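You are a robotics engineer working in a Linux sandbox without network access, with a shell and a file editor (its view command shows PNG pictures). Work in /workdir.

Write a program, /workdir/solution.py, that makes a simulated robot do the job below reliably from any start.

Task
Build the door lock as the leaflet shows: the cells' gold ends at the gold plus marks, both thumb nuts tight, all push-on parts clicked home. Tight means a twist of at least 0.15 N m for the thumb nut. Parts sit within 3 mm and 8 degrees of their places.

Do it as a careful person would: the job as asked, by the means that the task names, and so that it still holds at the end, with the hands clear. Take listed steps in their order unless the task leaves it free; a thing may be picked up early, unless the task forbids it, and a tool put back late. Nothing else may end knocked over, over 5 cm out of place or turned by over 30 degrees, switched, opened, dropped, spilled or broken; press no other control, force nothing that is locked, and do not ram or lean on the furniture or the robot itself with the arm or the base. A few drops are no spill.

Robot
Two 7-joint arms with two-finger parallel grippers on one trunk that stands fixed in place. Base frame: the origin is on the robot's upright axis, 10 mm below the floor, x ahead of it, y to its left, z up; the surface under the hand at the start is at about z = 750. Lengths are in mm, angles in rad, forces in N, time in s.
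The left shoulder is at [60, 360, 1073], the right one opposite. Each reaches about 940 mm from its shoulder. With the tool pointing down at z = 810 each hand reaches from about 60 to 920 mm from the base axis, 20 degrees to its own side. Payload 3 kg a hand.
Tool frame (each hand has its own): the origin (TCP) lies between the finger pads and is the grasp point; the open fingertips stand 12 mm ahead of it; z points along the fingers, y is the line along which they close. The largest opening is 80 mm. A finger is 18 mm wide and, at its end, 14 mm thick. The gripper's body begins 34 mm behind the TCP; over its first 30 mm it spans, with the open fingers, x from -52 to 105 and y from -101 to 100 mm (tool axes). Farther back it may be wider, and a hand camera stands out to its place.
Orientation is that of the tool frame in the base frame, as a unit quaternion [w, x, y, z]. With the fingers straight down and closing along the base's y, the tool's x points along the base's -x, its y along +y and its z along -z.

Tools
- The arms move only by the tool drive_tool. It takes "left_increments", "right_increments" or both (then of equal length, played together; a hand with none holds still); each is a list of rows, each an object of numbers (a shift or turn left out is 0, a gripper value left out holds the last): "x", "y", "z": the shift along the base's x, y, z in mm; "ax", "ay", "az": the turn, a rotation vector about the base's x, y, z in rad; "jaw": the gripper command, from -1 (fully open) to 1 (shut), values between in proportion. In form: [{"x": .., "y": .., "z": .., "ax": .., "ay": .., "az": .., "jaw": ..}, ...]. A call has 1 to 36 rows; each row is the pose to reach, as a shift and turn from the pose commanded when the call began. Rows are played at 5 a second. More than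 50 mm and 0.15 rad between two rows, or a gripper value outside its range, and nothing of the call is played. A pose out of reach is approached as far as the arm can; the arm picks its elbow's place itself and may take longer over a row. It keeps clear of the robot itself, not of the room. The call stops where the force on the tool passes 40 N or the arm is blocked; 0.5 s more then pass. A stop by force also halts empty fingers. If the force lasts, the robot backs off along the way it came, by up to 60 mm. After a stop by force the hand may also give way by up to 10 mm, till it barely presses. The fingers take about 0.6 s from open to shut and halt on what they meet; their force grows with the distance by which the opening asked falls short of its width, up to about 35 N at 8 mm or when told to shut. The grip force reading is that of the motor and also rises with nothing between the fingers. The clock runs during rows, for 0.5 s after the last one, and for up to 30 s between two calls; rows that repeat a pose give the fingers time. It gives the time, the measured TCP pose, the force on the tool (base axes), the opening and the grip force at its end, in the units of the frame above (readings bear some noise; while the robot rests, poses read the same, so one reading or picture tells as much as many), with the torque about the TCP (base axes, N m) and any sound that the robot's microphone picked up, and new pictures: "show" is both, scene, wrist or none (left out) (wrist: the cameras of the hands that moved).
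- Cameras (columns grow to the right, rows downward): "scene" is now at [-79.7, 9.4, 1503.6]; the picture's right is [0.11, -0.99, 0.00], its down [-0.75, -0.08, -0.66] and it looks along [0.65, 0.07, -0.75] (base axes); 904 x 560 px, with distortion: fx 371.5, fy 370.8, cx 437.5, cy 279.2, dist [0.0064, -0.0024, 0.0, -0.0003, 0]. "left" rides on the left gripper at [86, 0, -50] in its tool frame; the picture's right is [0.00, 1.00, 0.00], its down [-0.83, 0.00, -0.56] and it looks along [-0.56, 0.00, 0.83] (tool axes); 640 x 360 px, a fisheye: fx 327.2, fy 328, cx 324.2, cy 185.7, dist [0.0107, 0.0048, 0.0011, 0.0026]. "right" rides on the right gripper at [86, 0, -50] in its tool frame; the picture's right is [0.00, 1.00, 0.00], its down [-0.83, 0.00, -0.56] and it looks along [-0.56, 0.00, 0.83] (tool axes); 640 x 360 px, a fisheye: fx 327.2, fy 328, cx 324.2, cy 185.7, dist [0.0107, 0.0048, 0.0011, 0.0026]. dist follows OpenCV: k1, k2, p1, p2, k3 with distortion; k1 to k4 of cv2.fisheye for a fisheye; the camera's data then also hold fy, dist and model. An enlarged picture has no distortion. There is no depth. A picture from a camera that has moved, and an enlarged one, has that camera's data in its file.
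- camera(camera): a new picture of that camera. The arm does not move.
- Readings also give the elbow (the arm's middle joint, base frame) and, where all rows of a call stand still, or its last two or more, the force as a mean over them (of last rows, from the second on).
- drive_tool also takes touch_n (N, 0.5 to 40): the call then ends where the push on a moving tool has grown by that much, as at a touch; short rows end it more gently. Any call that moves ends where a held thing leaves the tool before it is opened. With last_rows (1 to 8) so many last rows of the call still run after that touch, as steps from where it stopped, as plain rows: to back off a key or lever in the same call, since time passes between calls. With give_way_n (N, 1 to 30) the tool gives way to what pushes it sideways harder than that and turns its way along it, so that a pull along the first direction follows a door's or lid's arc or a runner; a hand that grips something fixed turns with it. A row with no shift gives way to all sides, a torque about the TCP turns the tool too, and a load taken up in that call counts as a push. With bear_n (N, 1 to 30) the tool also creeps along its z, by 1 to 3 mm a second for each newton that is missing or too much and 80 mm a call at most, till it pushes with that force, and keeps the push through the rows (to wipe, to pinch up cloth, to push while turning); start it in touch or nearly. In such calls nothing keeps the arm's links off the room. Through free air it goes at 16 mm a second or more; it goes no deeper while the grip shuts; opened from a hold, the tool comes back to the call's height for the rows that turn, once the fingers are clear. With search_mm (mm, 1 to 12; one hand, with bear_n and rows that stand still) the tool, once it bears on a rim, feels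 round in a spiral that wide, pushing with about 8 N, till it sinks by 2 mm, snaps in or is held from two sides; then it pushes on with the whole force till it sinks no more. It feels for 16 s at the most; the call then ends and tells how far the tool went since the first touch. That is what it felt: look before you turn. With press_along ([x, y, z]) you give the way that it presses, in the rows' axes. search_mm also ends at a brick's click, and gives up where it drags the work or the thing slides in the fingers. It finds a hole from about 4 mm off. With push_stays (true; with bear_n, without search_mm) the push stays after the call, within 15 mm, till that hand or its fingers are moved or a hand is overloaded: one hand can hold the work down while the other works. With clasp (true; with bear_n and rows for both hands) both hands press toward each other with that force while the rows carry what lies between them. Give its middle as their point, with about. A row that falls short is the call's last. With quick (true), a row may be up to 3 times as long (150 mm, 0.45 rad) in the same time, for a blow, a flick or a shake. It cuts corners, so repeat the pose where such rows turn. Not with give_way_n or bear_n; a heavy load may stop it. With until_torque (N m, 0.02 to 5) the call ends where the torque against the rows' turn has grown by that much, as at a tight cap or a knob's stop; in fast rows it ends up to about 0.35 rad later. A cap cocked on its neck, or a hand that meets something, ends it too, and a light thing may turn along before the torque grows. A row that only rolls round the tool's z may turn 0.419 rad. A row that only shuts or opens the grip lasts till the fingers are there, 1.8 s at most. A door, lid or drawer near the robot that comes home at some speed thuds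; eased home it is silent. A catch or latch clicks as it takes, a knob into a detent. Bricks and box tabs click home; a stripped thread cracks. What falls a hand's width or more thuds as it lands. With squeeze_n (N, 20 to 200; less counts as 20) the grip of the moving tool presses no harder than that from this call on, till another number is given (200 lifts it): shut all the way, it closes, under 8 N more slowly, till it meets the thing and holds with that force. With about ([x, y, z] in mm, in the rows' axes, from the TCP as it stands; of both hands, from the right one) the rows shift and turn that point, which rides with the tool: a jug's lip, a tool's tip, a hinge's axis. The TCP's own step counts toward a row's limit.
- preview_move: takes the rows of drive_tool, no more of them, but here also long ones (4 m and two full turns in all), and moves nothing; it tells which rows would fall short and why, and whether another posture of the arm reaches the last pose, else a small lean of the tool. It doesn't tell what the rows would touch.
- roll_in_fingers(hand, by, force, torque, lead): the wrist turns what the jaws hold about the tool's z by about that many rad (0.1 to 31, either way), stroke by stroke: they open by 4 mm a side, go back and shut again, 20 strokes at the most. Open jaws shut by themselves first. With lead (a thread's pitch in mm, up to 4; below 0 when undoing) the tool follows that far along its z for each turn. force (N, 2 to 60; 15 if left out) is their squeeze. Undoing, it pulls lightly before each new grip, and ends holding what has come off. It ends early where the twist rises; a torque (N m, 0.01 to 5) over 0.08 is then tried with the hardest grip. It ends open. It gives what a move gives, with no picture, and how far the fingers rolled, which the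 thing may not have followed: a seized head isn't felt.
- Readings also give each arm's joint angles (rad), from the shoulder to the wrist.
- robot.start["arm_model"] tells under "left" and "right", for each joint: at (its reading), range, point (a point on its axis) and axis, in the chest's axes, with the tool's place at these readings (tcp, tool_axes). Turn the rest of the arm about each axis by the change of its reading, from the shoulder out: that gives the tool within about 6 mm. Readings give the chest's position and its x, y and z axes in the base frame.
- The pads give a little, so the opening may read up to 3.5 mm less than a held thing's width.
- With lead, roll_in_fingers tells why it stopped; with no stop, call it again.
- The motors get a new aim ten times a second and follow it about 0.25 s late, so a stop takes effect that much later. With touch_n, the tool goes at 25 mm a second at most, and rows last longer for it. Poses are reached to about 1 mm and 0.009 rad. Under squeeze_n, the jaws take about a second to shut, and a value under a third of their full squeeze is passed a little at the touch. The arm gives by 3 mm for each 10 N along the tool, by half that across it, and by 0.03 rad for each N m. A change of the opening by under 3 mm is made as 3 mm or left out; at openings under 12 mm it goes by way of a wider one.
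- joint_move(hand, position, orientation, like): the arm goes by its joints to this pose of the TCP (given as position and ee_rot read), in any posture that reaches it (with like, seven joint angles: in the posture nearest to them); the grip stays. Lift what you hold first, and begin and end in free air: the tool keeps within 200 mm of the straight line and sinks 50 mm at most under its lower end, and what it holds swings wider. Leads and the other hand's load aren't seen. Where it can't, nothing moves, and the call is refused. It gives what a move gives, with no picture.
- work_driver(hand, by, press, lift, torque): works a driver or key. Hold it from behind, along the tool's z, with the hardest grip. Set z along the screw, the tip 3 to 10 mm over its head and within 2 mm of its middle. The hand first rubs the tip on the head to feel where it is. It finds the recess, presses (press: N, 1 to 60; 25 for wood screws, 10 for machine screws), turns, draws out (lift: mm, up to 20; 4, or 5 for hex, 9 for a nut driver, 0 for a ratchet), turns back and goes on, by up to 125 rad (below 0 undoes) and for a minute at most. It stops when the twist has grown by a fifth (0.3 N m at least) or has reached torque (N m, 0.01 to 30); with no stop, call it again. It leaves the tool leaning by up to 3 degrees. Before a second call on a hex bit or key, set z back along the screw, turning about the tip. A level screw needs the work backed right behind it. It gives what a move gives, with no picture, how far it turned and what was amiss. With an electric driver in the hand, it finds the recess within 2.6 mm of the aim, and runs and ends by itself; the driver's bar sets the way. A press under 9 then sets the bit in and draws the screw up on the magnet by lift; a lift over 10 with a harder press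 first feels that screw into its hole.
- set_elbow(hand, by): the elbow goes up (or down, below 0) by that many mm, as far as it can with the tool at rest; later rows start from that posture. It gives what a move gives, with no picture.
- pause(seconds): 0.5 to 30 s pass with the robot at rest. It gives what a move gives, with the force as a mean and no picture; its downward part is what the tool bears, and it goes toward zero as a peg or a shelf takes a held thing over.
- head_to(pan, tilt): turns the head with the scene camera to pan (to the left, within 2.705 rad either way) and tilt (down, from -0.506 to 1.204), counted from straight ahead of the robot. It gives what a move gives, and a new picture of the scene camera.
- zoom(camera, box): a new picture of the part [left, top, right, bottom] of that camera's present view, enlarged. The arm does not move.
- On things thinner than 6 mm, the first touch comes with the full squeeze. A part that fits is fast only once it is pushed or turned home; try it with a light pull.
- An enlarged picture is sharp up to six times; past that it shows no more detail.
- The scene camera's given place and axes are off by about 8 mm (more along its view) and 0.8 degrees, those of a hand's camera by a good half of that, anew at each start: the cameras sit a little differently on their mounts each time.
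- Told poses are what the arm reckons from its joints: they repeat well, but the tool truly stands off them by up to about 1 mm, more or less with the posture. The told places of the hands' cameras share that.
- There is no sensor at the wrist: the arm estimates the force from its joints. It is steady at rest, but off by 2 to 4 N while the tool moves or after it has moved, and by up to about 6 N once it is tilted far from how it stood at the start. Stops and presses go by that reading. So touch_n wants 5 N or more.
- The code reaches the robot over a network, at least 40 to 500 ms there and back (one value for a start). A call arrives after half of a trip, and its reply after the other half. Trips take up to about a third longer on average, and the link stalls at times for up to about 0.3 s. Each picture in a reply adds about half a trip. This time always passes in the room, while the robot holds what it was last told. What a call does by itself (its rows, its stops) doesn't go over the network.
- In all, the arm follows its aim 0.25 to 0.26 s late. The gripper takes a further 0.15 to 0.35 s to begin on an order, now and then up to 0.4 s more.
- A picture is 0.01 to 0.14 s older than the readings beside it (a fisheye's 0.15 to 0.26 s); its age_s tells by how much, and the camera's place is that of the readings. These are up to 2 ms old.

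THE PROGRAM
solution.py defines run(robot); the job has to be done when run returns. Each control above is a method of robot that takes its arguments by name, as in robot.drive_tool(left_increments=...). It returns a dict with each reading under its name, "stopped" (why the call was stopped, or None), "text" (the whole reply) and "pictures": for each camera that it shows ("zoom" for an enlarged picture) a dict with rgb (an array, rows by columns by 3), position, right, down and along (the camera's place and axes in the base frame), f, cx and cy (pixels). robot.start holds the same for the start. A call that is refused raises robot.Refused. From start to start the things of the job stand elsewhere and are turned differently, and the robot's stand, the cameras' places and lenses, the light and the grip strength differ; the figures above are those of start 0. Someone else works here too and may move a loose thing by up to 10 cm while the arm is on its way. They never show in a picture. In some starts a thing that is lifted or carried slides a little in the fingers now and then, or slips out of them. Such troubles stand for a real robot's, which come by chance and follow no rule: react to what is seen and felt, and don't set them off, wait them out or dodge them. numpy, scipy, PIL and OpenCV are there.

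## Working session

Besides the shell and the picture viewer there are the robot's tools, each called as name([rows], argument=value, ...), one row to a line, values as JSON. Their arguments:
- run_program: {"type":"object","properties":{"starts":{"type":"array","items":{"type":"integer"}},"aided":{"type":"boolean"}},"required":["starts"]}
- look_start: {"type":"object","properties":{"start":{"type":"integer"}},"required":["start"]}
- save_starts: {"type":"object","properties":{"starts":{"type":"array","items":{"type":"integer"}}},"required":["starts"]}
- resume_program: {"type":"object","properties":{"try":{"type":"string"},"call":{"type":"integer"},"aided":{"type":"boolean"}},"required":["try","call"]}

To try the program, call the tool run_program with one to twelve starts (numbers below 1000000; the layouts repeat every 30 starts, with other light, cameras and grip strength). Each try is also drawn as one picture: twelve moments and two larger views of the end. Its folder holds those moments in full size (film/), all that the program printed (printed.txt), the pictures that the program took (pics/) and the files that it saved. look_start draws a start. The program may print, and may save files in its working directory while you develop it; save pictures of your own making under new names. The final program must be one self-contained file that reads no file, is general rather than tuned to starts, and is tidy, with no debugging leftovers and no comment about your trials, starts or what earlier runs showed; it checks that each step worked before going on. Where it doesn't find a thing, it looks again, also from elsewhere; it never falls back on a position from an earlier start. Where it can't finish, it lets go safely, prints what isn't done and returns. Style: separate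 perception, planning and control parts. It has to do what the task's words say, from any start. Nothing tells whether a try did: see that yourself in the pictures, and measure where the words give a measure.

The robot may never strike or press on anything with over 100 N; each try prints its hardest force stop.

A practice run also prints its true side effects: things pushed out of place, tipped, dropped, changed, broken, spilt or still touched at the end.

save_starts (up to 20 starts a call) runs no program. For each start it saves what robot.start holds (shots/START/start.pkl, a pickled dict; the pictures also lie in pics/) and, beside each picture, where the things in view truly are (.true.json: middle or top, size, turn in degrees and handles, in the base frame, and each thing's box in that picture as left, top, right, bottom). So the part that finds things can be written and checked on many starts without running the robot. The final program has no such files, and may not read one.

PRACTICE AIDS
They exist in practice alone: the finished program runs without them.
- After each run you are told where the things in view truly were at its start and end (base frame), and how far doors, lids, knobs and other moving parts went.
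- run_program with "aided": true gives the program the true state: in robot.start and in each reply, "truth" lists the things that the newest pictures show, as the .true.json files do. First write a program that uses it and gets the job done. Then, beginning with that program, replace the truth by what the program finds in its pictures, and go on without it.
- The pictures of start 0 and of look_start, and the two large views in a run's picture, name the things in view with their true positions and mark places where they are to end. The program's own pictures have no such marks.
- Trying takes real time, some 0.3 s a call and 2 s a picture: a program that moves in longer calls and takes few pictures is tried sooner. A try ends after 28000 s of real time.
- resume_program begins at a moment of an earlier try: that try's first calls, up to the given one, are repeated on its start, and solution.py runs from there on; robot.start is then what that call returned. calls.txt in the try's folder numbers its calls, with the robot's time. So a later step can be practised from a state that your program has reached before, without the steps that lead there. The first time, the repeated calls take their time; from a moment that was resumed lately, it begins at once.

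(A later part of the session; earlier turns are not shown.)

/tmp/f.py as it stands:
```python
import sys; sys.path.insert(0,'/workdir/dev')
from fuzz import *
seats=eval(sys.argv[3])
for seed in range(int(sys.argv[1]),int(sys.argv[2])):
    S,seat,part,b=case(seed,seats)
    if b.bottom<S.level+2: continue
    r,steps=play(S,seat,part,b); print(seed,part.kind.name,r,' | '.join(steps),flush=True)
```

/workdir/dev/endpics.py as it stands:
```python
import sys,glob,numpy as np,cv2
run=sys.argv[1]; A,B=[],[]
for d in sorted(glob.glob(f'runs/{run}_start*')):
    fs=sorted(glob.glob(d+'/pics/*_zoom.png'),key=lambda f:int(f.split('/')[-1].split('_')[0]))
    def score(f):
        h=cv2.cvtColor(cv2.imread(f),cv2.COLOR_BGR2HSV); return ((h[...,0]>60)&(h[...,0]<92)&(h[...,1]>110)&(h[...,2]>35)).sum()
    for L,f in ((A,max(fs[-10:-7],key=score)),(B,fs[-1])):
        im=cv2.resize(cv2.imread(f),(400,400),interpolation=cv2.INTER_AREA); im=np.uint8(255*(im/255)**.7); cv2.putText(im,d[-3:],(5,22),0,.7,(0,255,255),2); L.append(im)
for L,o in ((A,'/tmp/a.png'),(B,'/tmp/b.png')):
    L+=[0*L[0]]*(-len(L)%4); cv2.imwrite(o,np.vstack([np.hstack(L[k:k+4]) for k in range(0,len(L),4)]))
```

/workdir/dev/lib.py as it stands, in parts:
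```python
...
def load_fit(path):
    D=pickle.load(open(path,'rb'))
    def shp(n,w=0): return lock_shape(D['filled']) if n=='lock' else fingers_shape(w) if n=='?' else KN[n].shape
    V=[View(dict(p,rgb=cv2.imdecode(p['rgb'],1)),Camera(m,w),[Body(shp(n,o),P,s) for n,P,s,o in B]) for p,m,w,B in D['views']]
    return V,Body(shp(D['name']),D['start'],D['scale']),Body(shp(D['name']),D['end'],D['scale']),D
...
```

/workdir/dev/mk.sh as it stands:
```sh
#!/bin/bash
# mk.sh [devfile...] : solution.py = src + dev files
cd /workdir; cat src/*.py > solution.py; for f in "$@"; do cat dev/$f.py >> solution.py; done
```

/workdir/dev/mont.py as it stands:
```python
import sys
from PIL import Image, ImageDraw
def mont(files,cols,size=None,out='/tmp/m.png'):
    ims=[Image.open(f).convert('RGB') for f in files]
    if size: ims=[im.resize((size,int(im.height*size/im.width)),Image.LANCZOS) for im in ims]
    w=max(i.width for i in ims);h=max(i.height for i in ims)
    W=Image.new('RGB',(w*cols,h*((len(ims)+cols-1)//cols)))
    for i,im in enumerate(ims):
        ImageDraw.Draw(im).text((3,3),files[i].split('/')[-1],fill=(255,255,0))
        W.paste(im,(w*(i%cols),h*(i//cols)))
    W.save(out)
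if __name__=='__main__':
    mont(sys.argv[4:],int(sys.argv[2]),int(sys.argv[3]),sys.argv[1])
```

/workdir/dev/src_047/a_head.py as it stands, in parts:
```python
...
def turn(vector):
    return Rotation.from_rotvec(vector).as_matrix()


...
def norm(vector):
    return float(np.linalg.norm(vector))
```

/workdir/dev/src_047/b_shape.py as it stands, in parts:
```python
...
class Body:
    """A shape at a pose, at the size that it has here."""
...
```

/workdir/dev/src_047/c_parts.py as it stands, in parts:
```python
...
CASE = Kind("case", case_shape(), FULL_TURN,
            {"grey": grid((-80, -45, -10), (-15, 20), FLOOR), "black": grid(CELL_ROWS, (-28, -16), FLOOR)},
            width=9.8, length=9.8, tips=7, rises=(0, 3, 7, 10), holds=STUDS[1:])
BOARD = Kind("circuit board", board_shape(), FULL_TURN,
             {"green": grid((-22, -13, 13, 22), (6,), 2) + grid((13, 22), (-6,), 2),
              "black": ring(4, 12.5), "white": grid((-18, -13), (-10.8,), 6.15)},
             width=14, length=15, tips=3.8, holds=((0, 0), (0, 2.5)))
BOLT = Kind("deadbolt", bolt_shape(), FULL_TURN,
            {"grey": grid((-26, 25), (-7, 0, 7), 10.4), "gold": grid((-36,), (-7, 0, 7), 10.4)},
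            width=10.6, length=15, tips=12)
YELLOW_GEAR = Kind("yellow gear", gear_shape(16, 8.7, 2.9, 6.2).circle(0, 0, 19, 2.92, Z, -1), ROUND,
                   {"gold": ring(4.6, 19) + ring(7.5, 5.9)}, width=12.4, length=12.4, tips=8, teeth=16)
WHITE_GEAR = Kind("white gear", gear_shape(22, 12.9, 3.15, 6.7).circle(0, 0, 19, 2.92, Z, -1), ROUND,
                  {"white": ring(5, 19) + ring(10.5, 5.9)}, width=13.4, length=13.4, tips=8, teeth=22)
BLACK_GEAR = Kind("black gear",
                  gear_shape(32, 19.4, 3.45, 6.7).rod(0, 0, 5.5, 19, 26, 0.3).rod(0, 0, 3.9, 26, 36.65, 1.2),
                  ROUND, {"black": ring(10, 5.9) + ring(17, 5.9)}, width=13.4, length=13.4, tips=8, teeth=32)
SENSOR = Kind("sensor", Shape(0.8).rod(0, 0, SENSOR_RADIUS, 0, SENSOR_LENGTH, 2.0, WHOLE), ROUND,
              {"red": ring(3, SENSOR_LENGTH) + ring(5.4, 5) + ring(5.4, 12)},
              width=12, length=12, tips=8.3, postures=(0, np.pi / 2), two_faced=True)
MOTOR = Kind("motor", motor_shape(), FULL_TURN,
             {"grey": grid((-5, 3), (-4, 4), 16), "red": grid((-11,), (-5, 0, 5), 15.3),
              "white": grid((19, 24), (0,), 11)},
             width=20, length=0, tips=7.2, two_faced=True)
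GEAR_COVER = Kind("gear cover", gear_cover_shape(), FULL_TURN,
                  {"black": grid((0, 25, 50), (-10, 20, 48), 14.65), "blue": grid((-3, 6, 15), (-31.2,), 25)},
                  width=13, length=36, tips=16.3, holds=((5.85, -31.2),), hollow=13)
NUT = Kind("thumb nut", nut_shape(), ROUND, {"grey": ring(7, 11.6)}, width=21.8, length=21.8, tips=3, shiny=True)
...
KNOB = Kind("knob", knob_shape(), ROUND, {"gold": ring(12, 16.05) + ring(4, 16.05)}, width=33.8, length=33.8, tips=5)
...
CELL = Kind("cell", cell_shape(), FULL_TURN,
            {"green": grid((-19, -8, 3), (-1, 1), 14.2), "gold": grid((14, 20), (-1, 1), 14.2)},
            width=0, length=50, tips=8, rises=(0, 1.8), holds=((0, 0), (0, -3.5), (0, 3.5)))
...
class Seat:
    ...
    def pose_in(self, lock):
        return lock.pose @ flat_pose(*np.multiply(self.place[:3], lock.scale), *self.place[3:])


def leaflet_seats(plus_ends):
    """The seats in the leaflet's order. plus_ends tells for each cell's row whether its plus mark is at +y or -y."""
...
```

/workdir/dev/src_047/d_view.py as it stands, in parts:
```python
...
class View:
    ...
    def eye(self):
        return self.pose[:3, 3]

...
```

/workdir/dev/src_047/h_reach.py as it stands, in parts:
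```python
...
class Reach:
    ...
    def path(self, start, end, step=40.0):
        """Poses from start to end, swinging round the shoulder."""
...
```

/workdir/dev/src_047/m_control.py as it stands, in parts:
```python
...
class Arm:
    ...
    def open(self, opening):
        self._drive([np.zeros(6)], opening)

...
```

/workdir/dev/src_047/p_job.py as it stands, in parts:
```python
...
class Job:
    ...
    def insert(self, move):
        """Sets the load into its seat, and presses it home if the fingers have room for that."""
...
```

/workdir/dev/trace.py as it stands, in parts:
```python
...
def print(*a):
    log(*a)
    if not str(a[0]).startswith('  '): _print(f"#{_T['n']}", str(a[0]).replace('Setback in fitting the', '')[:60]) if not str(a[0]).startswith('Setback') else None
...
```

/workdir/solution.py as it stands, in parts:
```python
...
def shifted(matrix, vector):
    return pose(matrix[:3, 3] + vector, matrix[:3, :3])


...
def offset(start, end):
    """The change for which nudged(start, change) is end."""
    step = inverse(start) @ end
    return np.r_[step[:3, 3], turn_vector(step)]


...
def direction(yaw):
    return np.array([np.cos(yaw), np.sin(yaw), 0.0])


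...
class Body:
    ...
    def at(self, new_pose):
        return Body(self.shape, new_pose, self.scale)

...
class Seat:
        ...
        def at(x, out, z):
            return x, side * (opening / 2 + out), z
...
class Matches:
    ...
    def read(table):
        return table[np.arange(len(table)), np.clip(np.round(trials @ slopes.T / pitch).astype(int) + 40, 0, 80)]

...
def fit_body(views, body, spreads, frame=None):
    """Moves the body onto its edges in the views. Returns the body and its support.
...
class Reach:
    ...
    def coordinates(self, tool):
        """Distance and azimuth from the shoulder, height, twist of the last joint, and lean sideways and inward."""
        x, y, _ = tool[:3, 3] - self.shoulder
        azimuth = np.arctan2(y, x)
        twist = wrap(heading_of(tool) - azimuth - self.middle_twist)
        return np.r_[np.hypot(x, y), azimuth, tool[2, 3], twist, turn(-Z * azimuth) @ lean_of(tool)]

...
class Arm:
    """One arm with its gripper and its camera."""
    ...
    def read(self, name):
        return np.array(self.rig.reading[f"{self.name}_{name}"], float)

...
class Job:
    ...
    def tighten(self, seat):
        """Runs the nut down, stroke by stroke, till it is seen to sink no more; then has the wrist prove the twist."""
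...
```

View /tmp/a.png

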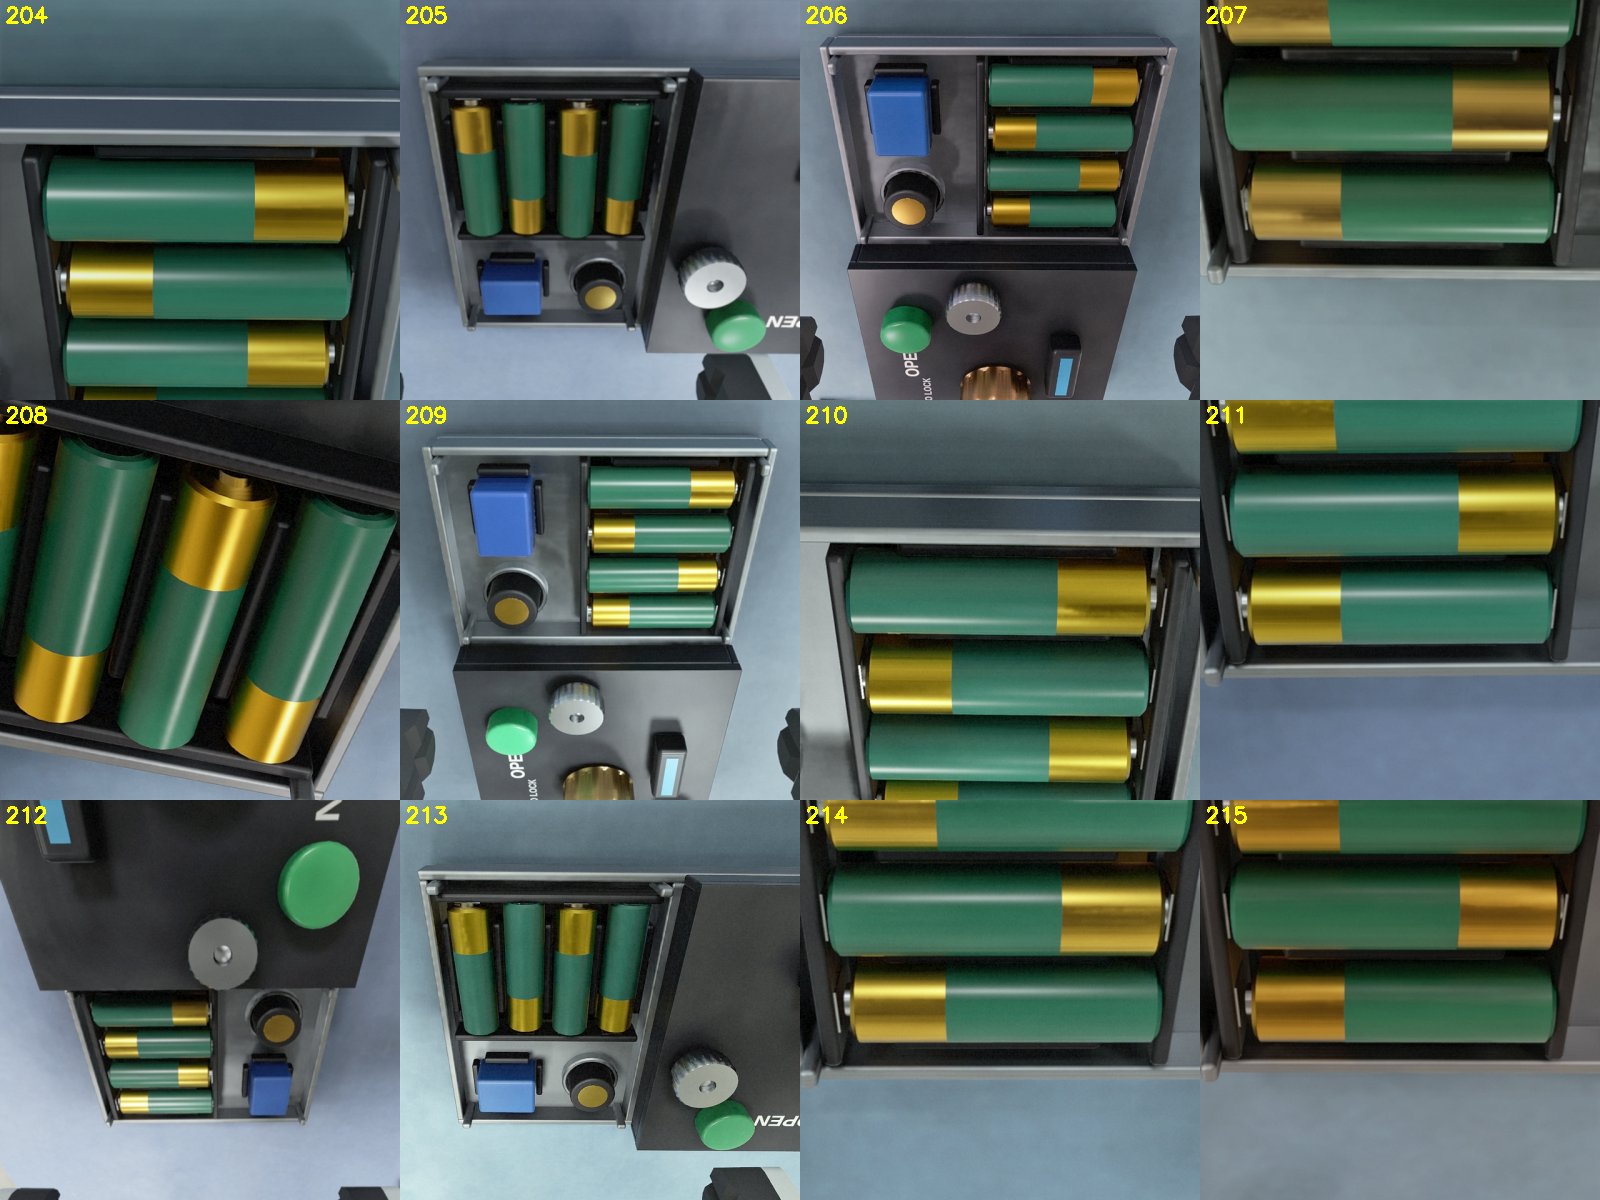

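View /tmp/b.png

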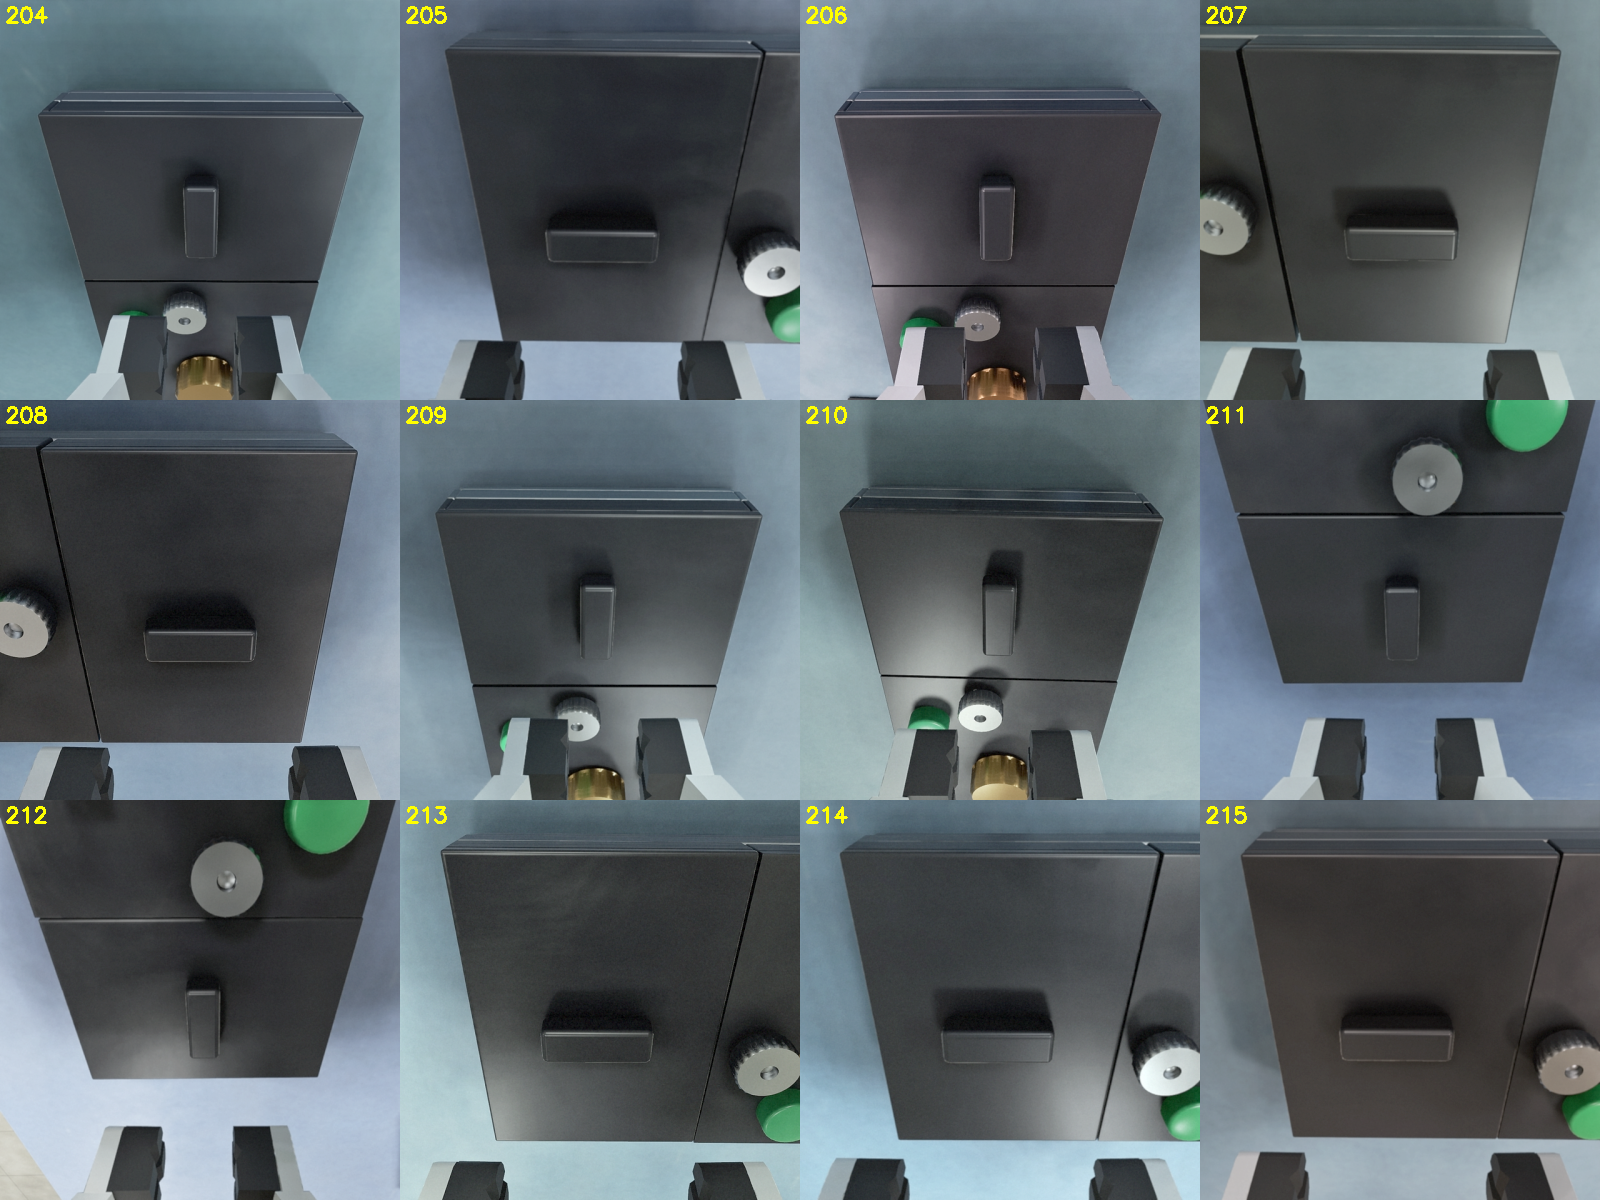

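```bash
cd /workdir && cat > /tmp/chk.py <<'E'
import sys; sys.path.insert(0,'/workdir/dev')
from lib import *
# case | bolt black white yellow board gearcover cell*4 motor sensor nut nut knob   (x y z turn), copied from the run's reply
D='''204 619 2 752 -115;687 60 747 -116;643 56 756 0;627 22 746 0;602 14 746 0;657 -3 747 -115;638 41 760 -115;585 -21 744 -115;577 -38 744 65;569 -54 744 -115;561 -71 744 65;591 38 745 -115;609 79 746 0;619 103 768 0;624 -7 768 0;643 56 772 0
205 560 -39 757 -2;478 2 751 -2;499 -39 761 0;nan nan nan 0;556 -60 751 0;548 -1 752 -2;516 -38 765 -2;636 -64 748 -2;654 -65 748 -2;598 -63 748 -1;617 -64 748 178;538 -81 749 -2;491 -81 750 0;567 -31 774 0;464 -81 774 0;499 -39 777 0
206 666 8 753 87;629 -64 749 87;665 -46 757 0;667 -12 748 0;685 3 748 0;632 -1 749 87;663 -31 760 87;690 58 746 -93;690 74 746 87;689 41 746 88;691 91 746 -93;703 -12 747 87;702 -53 748 0;702 -77 768 0;659 14 768 0;665 -46 772 0
207 526 68 767 171;599 20 761 171;584 61 770 0;548 67 761 0;534 88 761 0;533 31 762 171;569 62 774 171;495 96 759 171;442 105 759 -9;460 102 759 171;477 99 759 -9;552 105 760 171;596 99 761 0;519 61 783 0;622 96 783 0;584 61 786 0
208 579 -58 768 157;641 -124 762 158;635 -79 771 0;600 -64 762 0;591 -39 762 0;576 -97 763 157;619 -75 775 157;553 -22 759 157;503 0 759 158;520 -7 759 157;537 -14 759 -23;614 -27 760 157;657 -43 761 0;682 -53 784 0;570 -63 784 0;635 -79 788 0
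209 439 -200 759 -95;480 -127 754 -96;443 -144 763 0;439 -179 754 0;420 -194 754 0;474 -191 755 -96;442 -159 766 -95;416 -231 752 -95;414 -248 752 85;412 -266 752 -95;411 -283 752 85;402 -177 753 -95;405 -135 753 0;406 -111 774 0;446 -206 774 0;443 -144 778 0
210 562 107 768 -65;561 189 763 -65;537 155 772 0;551 124 763 0;543 102 763 0;588 131 764 -65;545 143 775 -65;558 68 761 -65;572 37 761 -65;579 21 761 115;565 53 761 115;519 108 762 -65;501 145 763 0;490 166 783 0;571 105 783 0;537 155 787 0
211 480 159 755 -4;405 200 750 -4;425 161 759 0;459 159 750 0;475 140 750 0;470 195 751 -4;439 162 762 -4;514 136 748 -4;548 134 748 -4;531 135 748 176;565 132 748 176;458 122 748 -5;416 123 749 0;486 167 771 0;391 124 771 0;425 161 774 0
212 441 97 762 -85;470 181 757 -85;434 155 766 0;437 118 757 0;421 98 757 0;477 112 758 -85;437 139 770 -85;428 4 754 95;423 58 754 -85;425 41 754 95;427 22 754 -85;399 113 755 -83;393 158 756 0;389 184 779 0;450 92 779 0;434 155 782 0
213 557 59 761 -170;645 37 756 -170;615 71 765 0;578 65 755 0;557 80 755 0;576 25 756 -170;600 66 769 -170;499 73 753 10;463 66 753 11;518 76 753 -170;481 70 753 -170;570 104 754 -170;615 113 755 0;641 118 777 0;553 50 777 0;615 71 781 0
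214 520 -120 751 -11;446 -68 746 -11;461 -111 755 0;498 -118 745 0;512 -140 745 0;515 -81 746 -11;477 -112 759 -11;589 -156 743 -11;553 -149 743 -11;571 -152 743 169;607 -159 743 169;492 -158 744 -12;447 -150 745 0;528 -113 768 0;420 -146 768 0;461 -111 771 0
215 619 22 770 -32;569 98 765 -32;567 52 774 0;600 32 765 0;605 6 765 0;629 60 765 -32;583 45 778 -33;639 -17 762 -33;687 -47 762 148;670 -37 762 -32;655 -27 762 148;579 -3 763 -32;540 20 764 0;516 34 787 0;629 25 787 0;567 52 791 0'''
K=[BOLT,BLACK_GEAR,WHITE_GEAR,YELLOW_GEAR,BOARD,GEAR_COVER]+[CELL]*4+[MOTOR,SENSOR,NUT,NUT,KNOB]; seats=leaflet_seats([1,-1,1,-1]); c0=Body(CASE.shape,np.eye(4))
for l in D.split('\n'):
    R=np.array([r.split() for r in l[4:].split(';')],float); P=(R[1:,:3]-R[0,:3])@turn(Z*np.radians(R[0,3]))
    def errs(s): return np.array([min((p-s*(Body(k.shape,t.pose_in(c0)).middle-c0.middle) for t in seats if t.kind is k),key=norm) for k,p in zip(K,P)])
    s=min(np.arange(.9,1.1,.002),key=lambda s:np.nansum(errs(s)**2)); E=errs(s); e=np.linalg.norm(E,axis=1)
    print(l[:3],f'scale {s:.2f} worst {np.nanmax(e):.1f} mm ({K[np.nanargmax(e)].name}), height {np.nanmax(abs(E[:,2])):.1f} mm, turn',max(abs((r[3]-R[0,3]+90)%180-90) for k,r in zip(K,R[1:]) if k.symmetry))
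E
python /tmp/chk.py; grep -n "head_to\|roll_in" runs/047_start205/calls.txt | tr '\n' ';'; ls runs/047_start205/pics | grep scene.png | tr '\n' ' '
```

```text
204 scale 1.01 worst 2.0 mm (cell), height 0.7 mm, turn 1.0
205 scale 1.05 worst 1.8 mm (cell), height 0.7 mm, turn 1.0
206 scale 0.93 worst 1.8 mm (cell), height 1.1 mm, turn 1.0
207 scale 1.00 worst 2.5 mm (cell), height 0.6 mm, turn 0.0
208 scale 1.03 worst 2.3 mm (cell), height 1.1 mm, turn 1.0
209 scale 0.95 worst 1.9 mm (cell), height 0.8 mm, turn 1.0
210 scale 0.94 worst 1.4 mm (cell), height 0.8 mm, turn 0.0
211 scale 0.96 worst 1.5 mm (cell), height 0.9 mm, turn 1.0
212 scale 1.01 worst 2.3 mm (cell), height 1.2 mm, turn 2.0
213 scale 1.02 worst 2.2 mm (cell), height 0.9 mm, turn 1.0
214 scale 1.03 worst 1.4 mm (motor), height 0.6 mm, turn 1.0
215 scale 1.04 worst 1.3 mm (gear cover), height 0.6 mm, turn 1.0
3:3 7.3 s head_to;252:252 453.9 s head_to;388:388 699.3 s roll_in_fingers;496:496 852.4 s head_to;530:530 905.7 s head_to;556:556 974.5 s head_to;588:588 1032.0 s roll_in_fingers;790:790 1333.5 s head_to;000_scene.png 004_scene.png 289_scene.png 544_scene.png 579_scene.png 606_scene.png 845_scene.png 
```

```bash
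cd /workdir; sed -n '388,592p' runs/047_start205/calls.txt | awk '{printf "%s", substr($4,1,1)}'; echo; python - <<'E'
import glob,json
fs=sorted(glob.glob('/workdir/runs/047_start205/pics/*_zoom.png'),key=lambda f:int(f.split('/')[-1].split('_')[0]))
fs=[f for f in fs if 440<int(f.split('/')[-1].split('_')[0])<645 and json.load(open(f[:-4]+'.json'))['position'][2]<1400]
print(len(fs)); import sys; sys.path.insert(0,'/workdir/dev'); from mont import mont; mont(fs[-48:],8,190,'/tmp/a.png')
E
```

```text
rdzzddjddzddzdzdzzddddzddzdzddddzdzddddzdzddddzdzddddzdzddddzdzddddzdzddddzdzddddzdzddddzdzddddzdzddddzdzddjhzzzzzzzzddzddzdzddddzdzddddzdzddjhzzzzzzzzddzdzdzdzddzdzddjhzzzzzzzzddzddzdzddddzdzddddzdzdrdzzd
52
```

View /tmp/a.png

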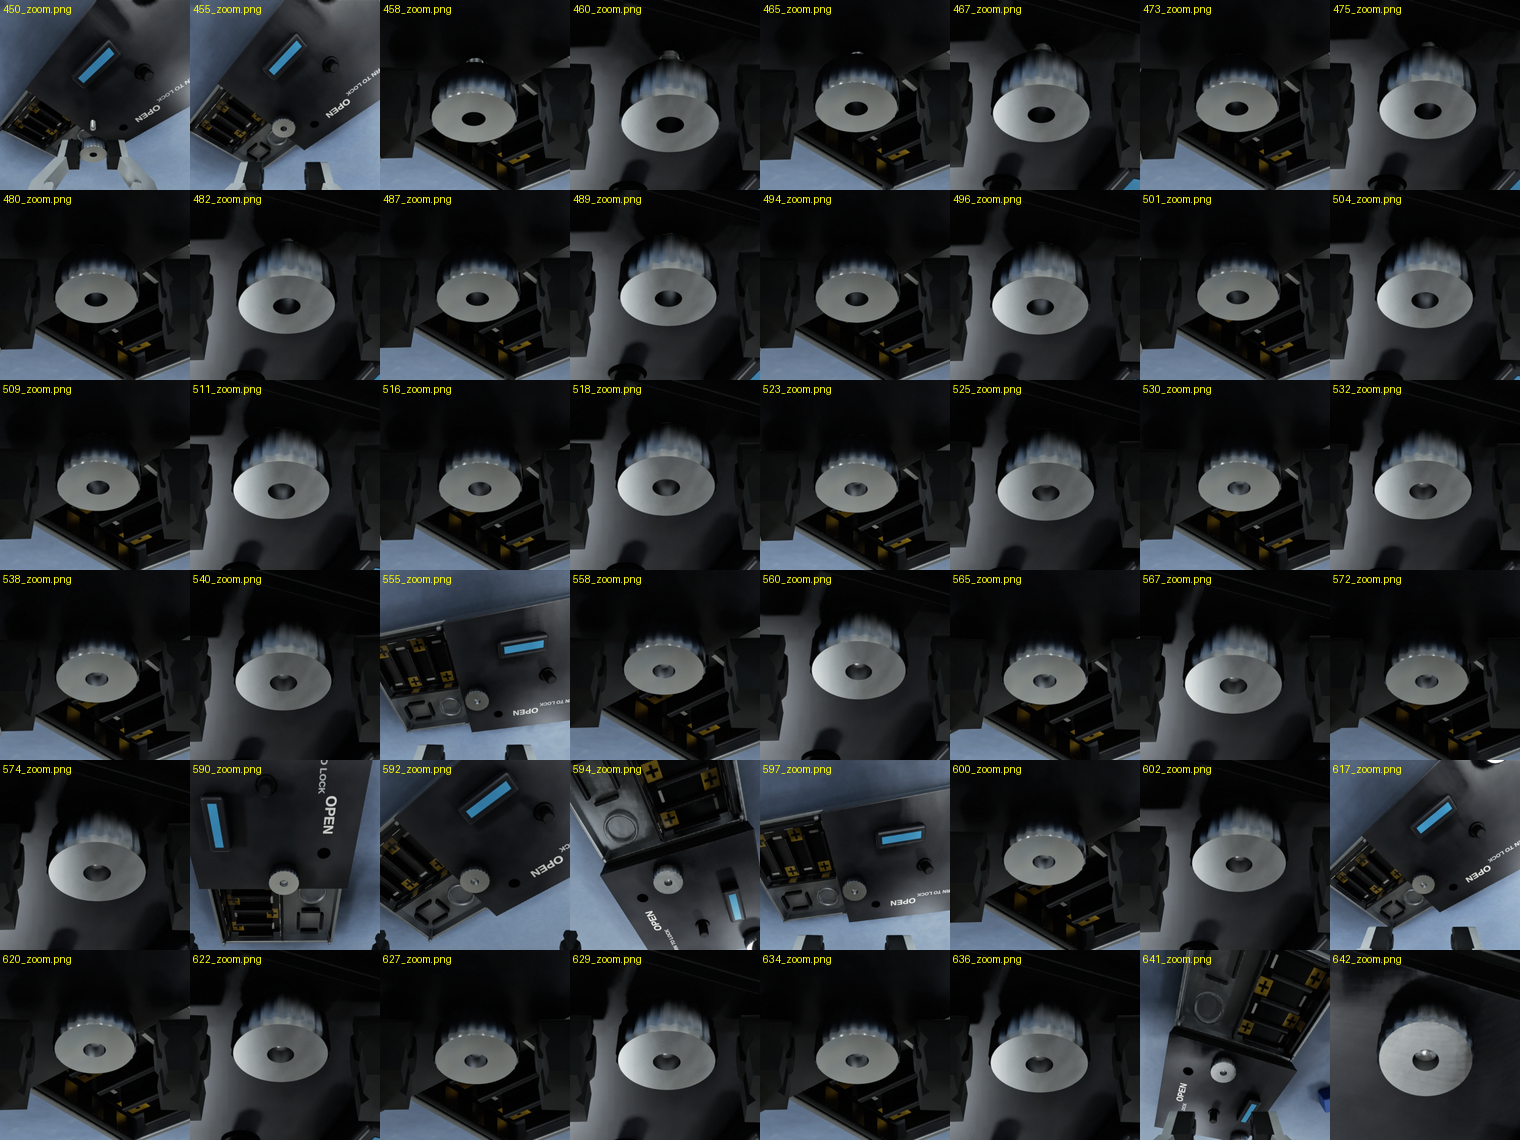

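```bash
cd /workdir && for d in runs/03[1-9]_* runs/04[0-2]_*; do [ -f $d/trace.txt ] && grep -h "tighten thumb" $d/trace.txt | awk -v d=$d 'BEGIN{m=9}{if($NF<m)m=$NF}END{if(m<9)print m,d}'; done | sort -n | head -14 | tr '\n' ';'; echo; grep -l "does not show on its stud" runs/*/trace.txt runs/*/printed.txt; grep -n "def nut_shape" -A8 src/c_parts.py; grep -n "^def support" -A22 src/d_view.py; grep -n "^def fit_body" -A28 src/d_view.py; grep -n "^def likeness" -A12 src/*.py
```

```text
0.55 runs/042_start196;0.56 runs/040_start48;0.56 runs/041_start190;0.57 runs/035_start12;0.57 runs/036_start161;0.57 runs/039_start153;0.57 runs/040_start42;0.57 runs/040_start47;0.57 runs/041_start189;0.58 runs/031_start28;0.58 runs/036_start157;0.58 runs/039_start150;0.59 runs/031_start27;0.59 runs/036_start160;
runs/042_start196/trace.txt
runs/047_start205/printed.txt
90:def nut_shape():
91-    shape = knurled_shape(10.9, 3.4, 10.8, 10.32, 11.6).circle(0, 0, 11.6, 2.95)
92-    return shape.rod(0, 0, 7.2, 0, 3.4, 0, "sides foot").circle(0, 0, 0, 3.7, -Z)
93-
94-
95-def button_shape():
96-    return Shape(0.8).rod(0, 0, 10.47, 3.3, 12.55, 1.2, WHOLE).rod(0, 0, 4, 0, 3.3, 0.3, "sides foot")
97-
98-
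150:def support(matches, body, tolerance=0.3):
151-    """The share of the body's edges in sight that the pictures bear out."""
152-    count = sum(len(m.rows) for m in matches)
153-    near = [np.abs(m.misses(body)) < np.maximum(tolerance, 1.2 * m.pixel_size) for m in matches]
154-    return sum(np.sum((m.weights > 0.1) & close) for m, close in zip(matches, near)) / max(count, 20)
155-
156-
157-def edge_profiles(matches, steps):
158-    """How clearly an edge runs along each edge point at each step, in mm, across it."""
159-    across, along = matches.normals[:, None], matches.normals[:, None, ::-1] * (1, -1)
160-    track = matches.found[:, None] + (steps / matches.pixel_size[:, None])[..., None] * across
161-    rise, stray = (np.sum((matches.view.colours(track + way) - matches.view.colours(track - way)) ** 2, axis=2) / 4
162-                   for way in (across, along))
163-    whole = rise + stray + 1e-6
164-    level = 2.0 + 0.5 * gaussian_filter1d(np.sqrt(whole), 3, axis=1)
165-    return (rise / whole) ** 3 * whole / (whole + level ** 2)
166-
167-
168-def expected_edges(view, body, most):
169-    """Matches that take each edge to be just where the body has it."""
170-    rows, own, pixels, normals = view.edges_of(body, most)
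171-    return Matches(view, rows, own, normals, pixels, np.ones(len(rows)), view.pixel_size(body.to_world(own)))
172-
213:def fit_body(views, body, spreads, frame=None):
214-    """Moves the body onto its edges in the views. Returns the body and its support.
215-
216-    It may shift and turn by about spreads, along and about the axes of frame. A seventh spread frees its size.
217-    """
218-    frame = pose(body.position) if frame is None else frame
219-    in_frame = inverse(frame) @ body.pose
220-
221-    def moved(change):
222-        return Body(body.shape, nudged(frame, change) @ in_frame, body.scale * (1 + sum(change[6:])))
223-
224-    spreads, change = np.array(spreads, float), np.zeros(len(spreads))
225-    for scatter in (1.0, 0.4):
226-        change = best_basin(views, moved, change, spreads, scatter)
227-    for reach in (0.6, 0.4, 0.3, 0.3):
228-        matches = [match_edges(view, moved(change), reach) for view in views]
229-        change = robust_step(lambda c: np.concatenate([m.misses(moved(c)) for m in matches]),
230-                             np.concatenate([m.weights for m in matches]), reach, change, spreads)
231-    return moved(change), support(matches, moved(change))
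232-
233-
234-class EdgeMap:
235-    """How clearly each place of a view lies on an edge of each direction, at a coarser pixel size."""
236-    DIRECTIONS = 8
237-
238-    def __init__(self, view, shrink, reach):
239-        self.view, self.shrink = view, max(shrink, 1.0)
240-        self.reach = int(reach / self.shrink) + 1
241-        image = cv2.GaussianBlur(view.rgb.astype(np.float32), (0, 0), max(0.5 * self.shrink, 0.8))
src/d_view.py:180:def likeness(views, body):
src/d_view.py-181-    """How well the views bear out the body's edges, both by where they run and by how clear they are."""
src/d_view.py-182-    share = support([match_edges(view, body, 0.3) for view in views], body)
src/d_view.py-183-    return (share + np.mean([clarity(view, body) for view in views])) / 2
src/d_view.py-184-
src/d_view.py-185-
src/d_view.py-186-def best_basin(views, moved, change, spreads, scatter):
src/d_view.py-187-    """Climbs the edge profiles from many changes scattered round this one, and returns the best that it comes to."""
src/d_view.py-188-    matches = [m for m in (expected_edges(view, moved(change), 500 // len(views)) for view in views) if len(m.rows)]
src/d_view.py-189-    if not matches:
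src/d_view.py-190-        return change
src/d_view.py-191-    slopes = np.array([np.concatenate([m.misses(moved(change + 1e-3 * step)) for m in matches]) / 1e-3
src/d_view.py-192-                       for step in np.diag(spreads)]).T
```

```bash
cd /workdir && for s in 207 212 214; do echo $s; ls runs/047_start$s/pics | grep scene.png | tr '\n' ' '; echo; done; python - <<'E'
import glob,json,sys
sys.path.insert(0,'/workdir/dev'); from mont import mont
def n(f): return int(f.split('/')[-1].split('_')[0])
out=[]
for s in (207,212,214):
    fs=sorted(glob.glob(f'/workdir/runs/047_start{s}/pics/*_zoom.png'),key=n); fs=[f for f in fs if json.load(open(f[:-4]+'.json'))['position'][2]<1400]
    for k in sorted(map(n,glob.glob(f'/workdir/runs/047_start{s}/pics/*_scene.png')))[2:]: out+=[f for f in fs if n(f)<k][-2:]+[f for f in fs if n(f)>k][:1]
mont(out,6,250,'/tmp/b.png')
E
```

```text
207
000_scene.png 004_scene.png 185_scene.png 208_scene.png 
212
000_scene.png 004_scene.png 089_scene.png 228_scene.png 251_scene.png 273_scene.png 296_scene.png 735_scene.png 
214
000_scene.png 004_scene.png 395_scene.png 656_scene.png 673_scene.png 
```

View /tmp/b.png

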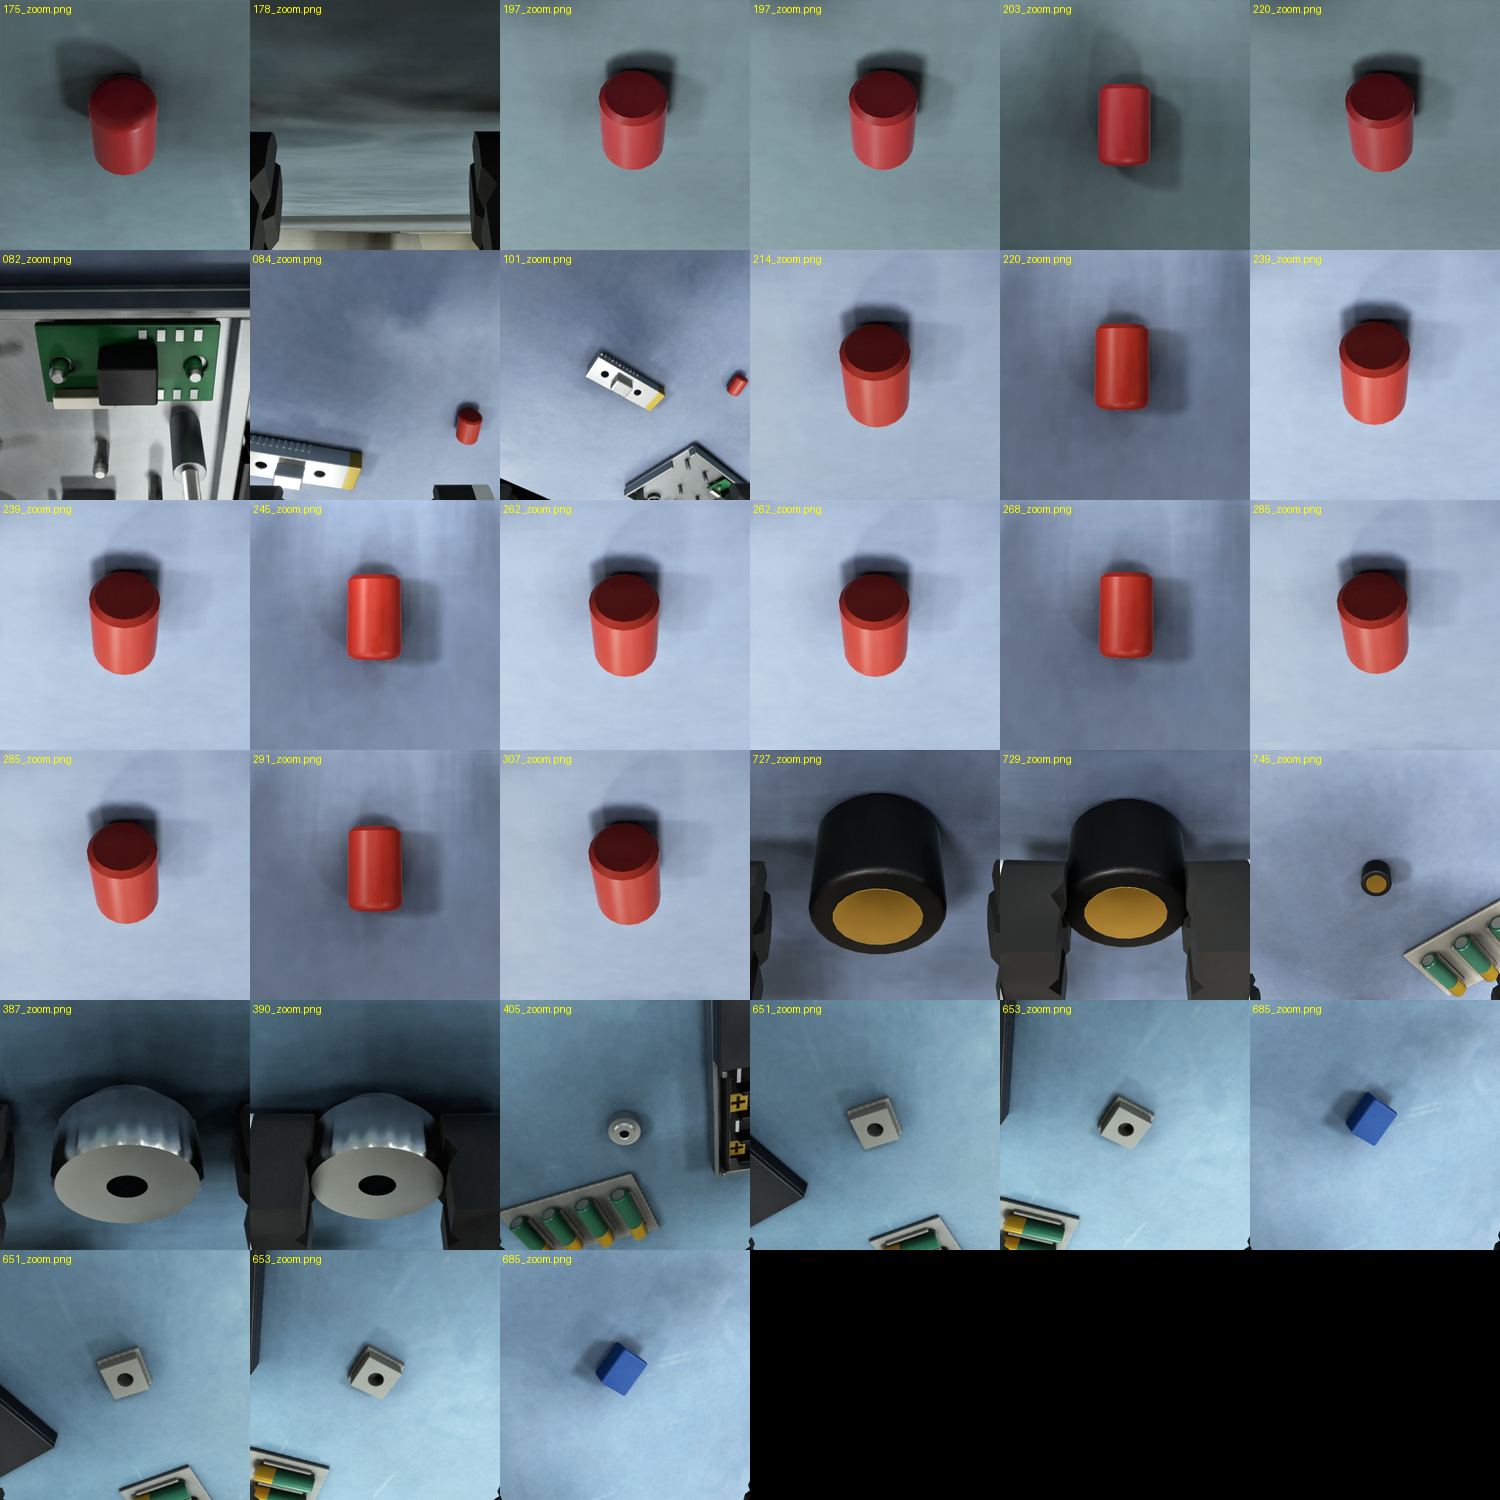

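```bash
cd /workdir && cat > /tmp/nut.py <<'E'
import sys; sys.path.insert(0,'/workdir/dev')
from lib import *
rng=np.random.default_rng(0); fs=glob.glob('/workdir/runs/04[12]_*/fits/*tighten.pkl'); out=[]
for f in rng.choice(fs,60,replace=False):
    V,a,b,D=load_fit(f); row=[fit_body(V,a,D['spreads'])[1]]
    for d in (8,14,24):
        c=b.at(shifted(b.pose,d*direction(rng.uniform(0,7)))); o,s=fit_body(V,c,(1.5,1.5,3,.005,.005,.001)); row.append(s if norm(o.position-b.position)>2 else np.nan)
    out.append(row)
print('true, then 8/14/24 mm off: percentiles 0,50,90,100'); print(np.nanpercentile(out,(0,50,90,100),axis=0).T)
E
OMP_NUM_THREADS=1 python /tmp/nut.py; python dev/mont.py /tmp/a.png 2 760 runs/047_start214/pics/{004,395,656,673}_scene.png; dev/mk.sh trace && cat >> solution.py <<'E'
STOP=6
_gl=Arm.glide
def _g2(a,*t,**k):
    try: _gl(a,*t,**k)
    except Setback as e:
        log('   GLIDE',a.name,'want',t[-1][:3,3].round(1),'miss',(a.pose-t[-1])[:3,3].round(1),offset(t[-1],a.pose)[3:].round(3),'coord',a.reach.coordinates(t[-1]),'q',a.read('joint angles'),'f',a.read('ft_force'),'elbow',a.read('elbow')); raise
Arm.glide=_g2
E
```

```text
true, then 8/14/24 mm off: percentiles 0,50,90,100
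[[0.567 0.843 0.942 0.967]
 [0.275 0.403 0.567 0.636]
 [0.157 0.347 0.532 0.599]
 [0.116 0.308 0.483 0.602]]
```

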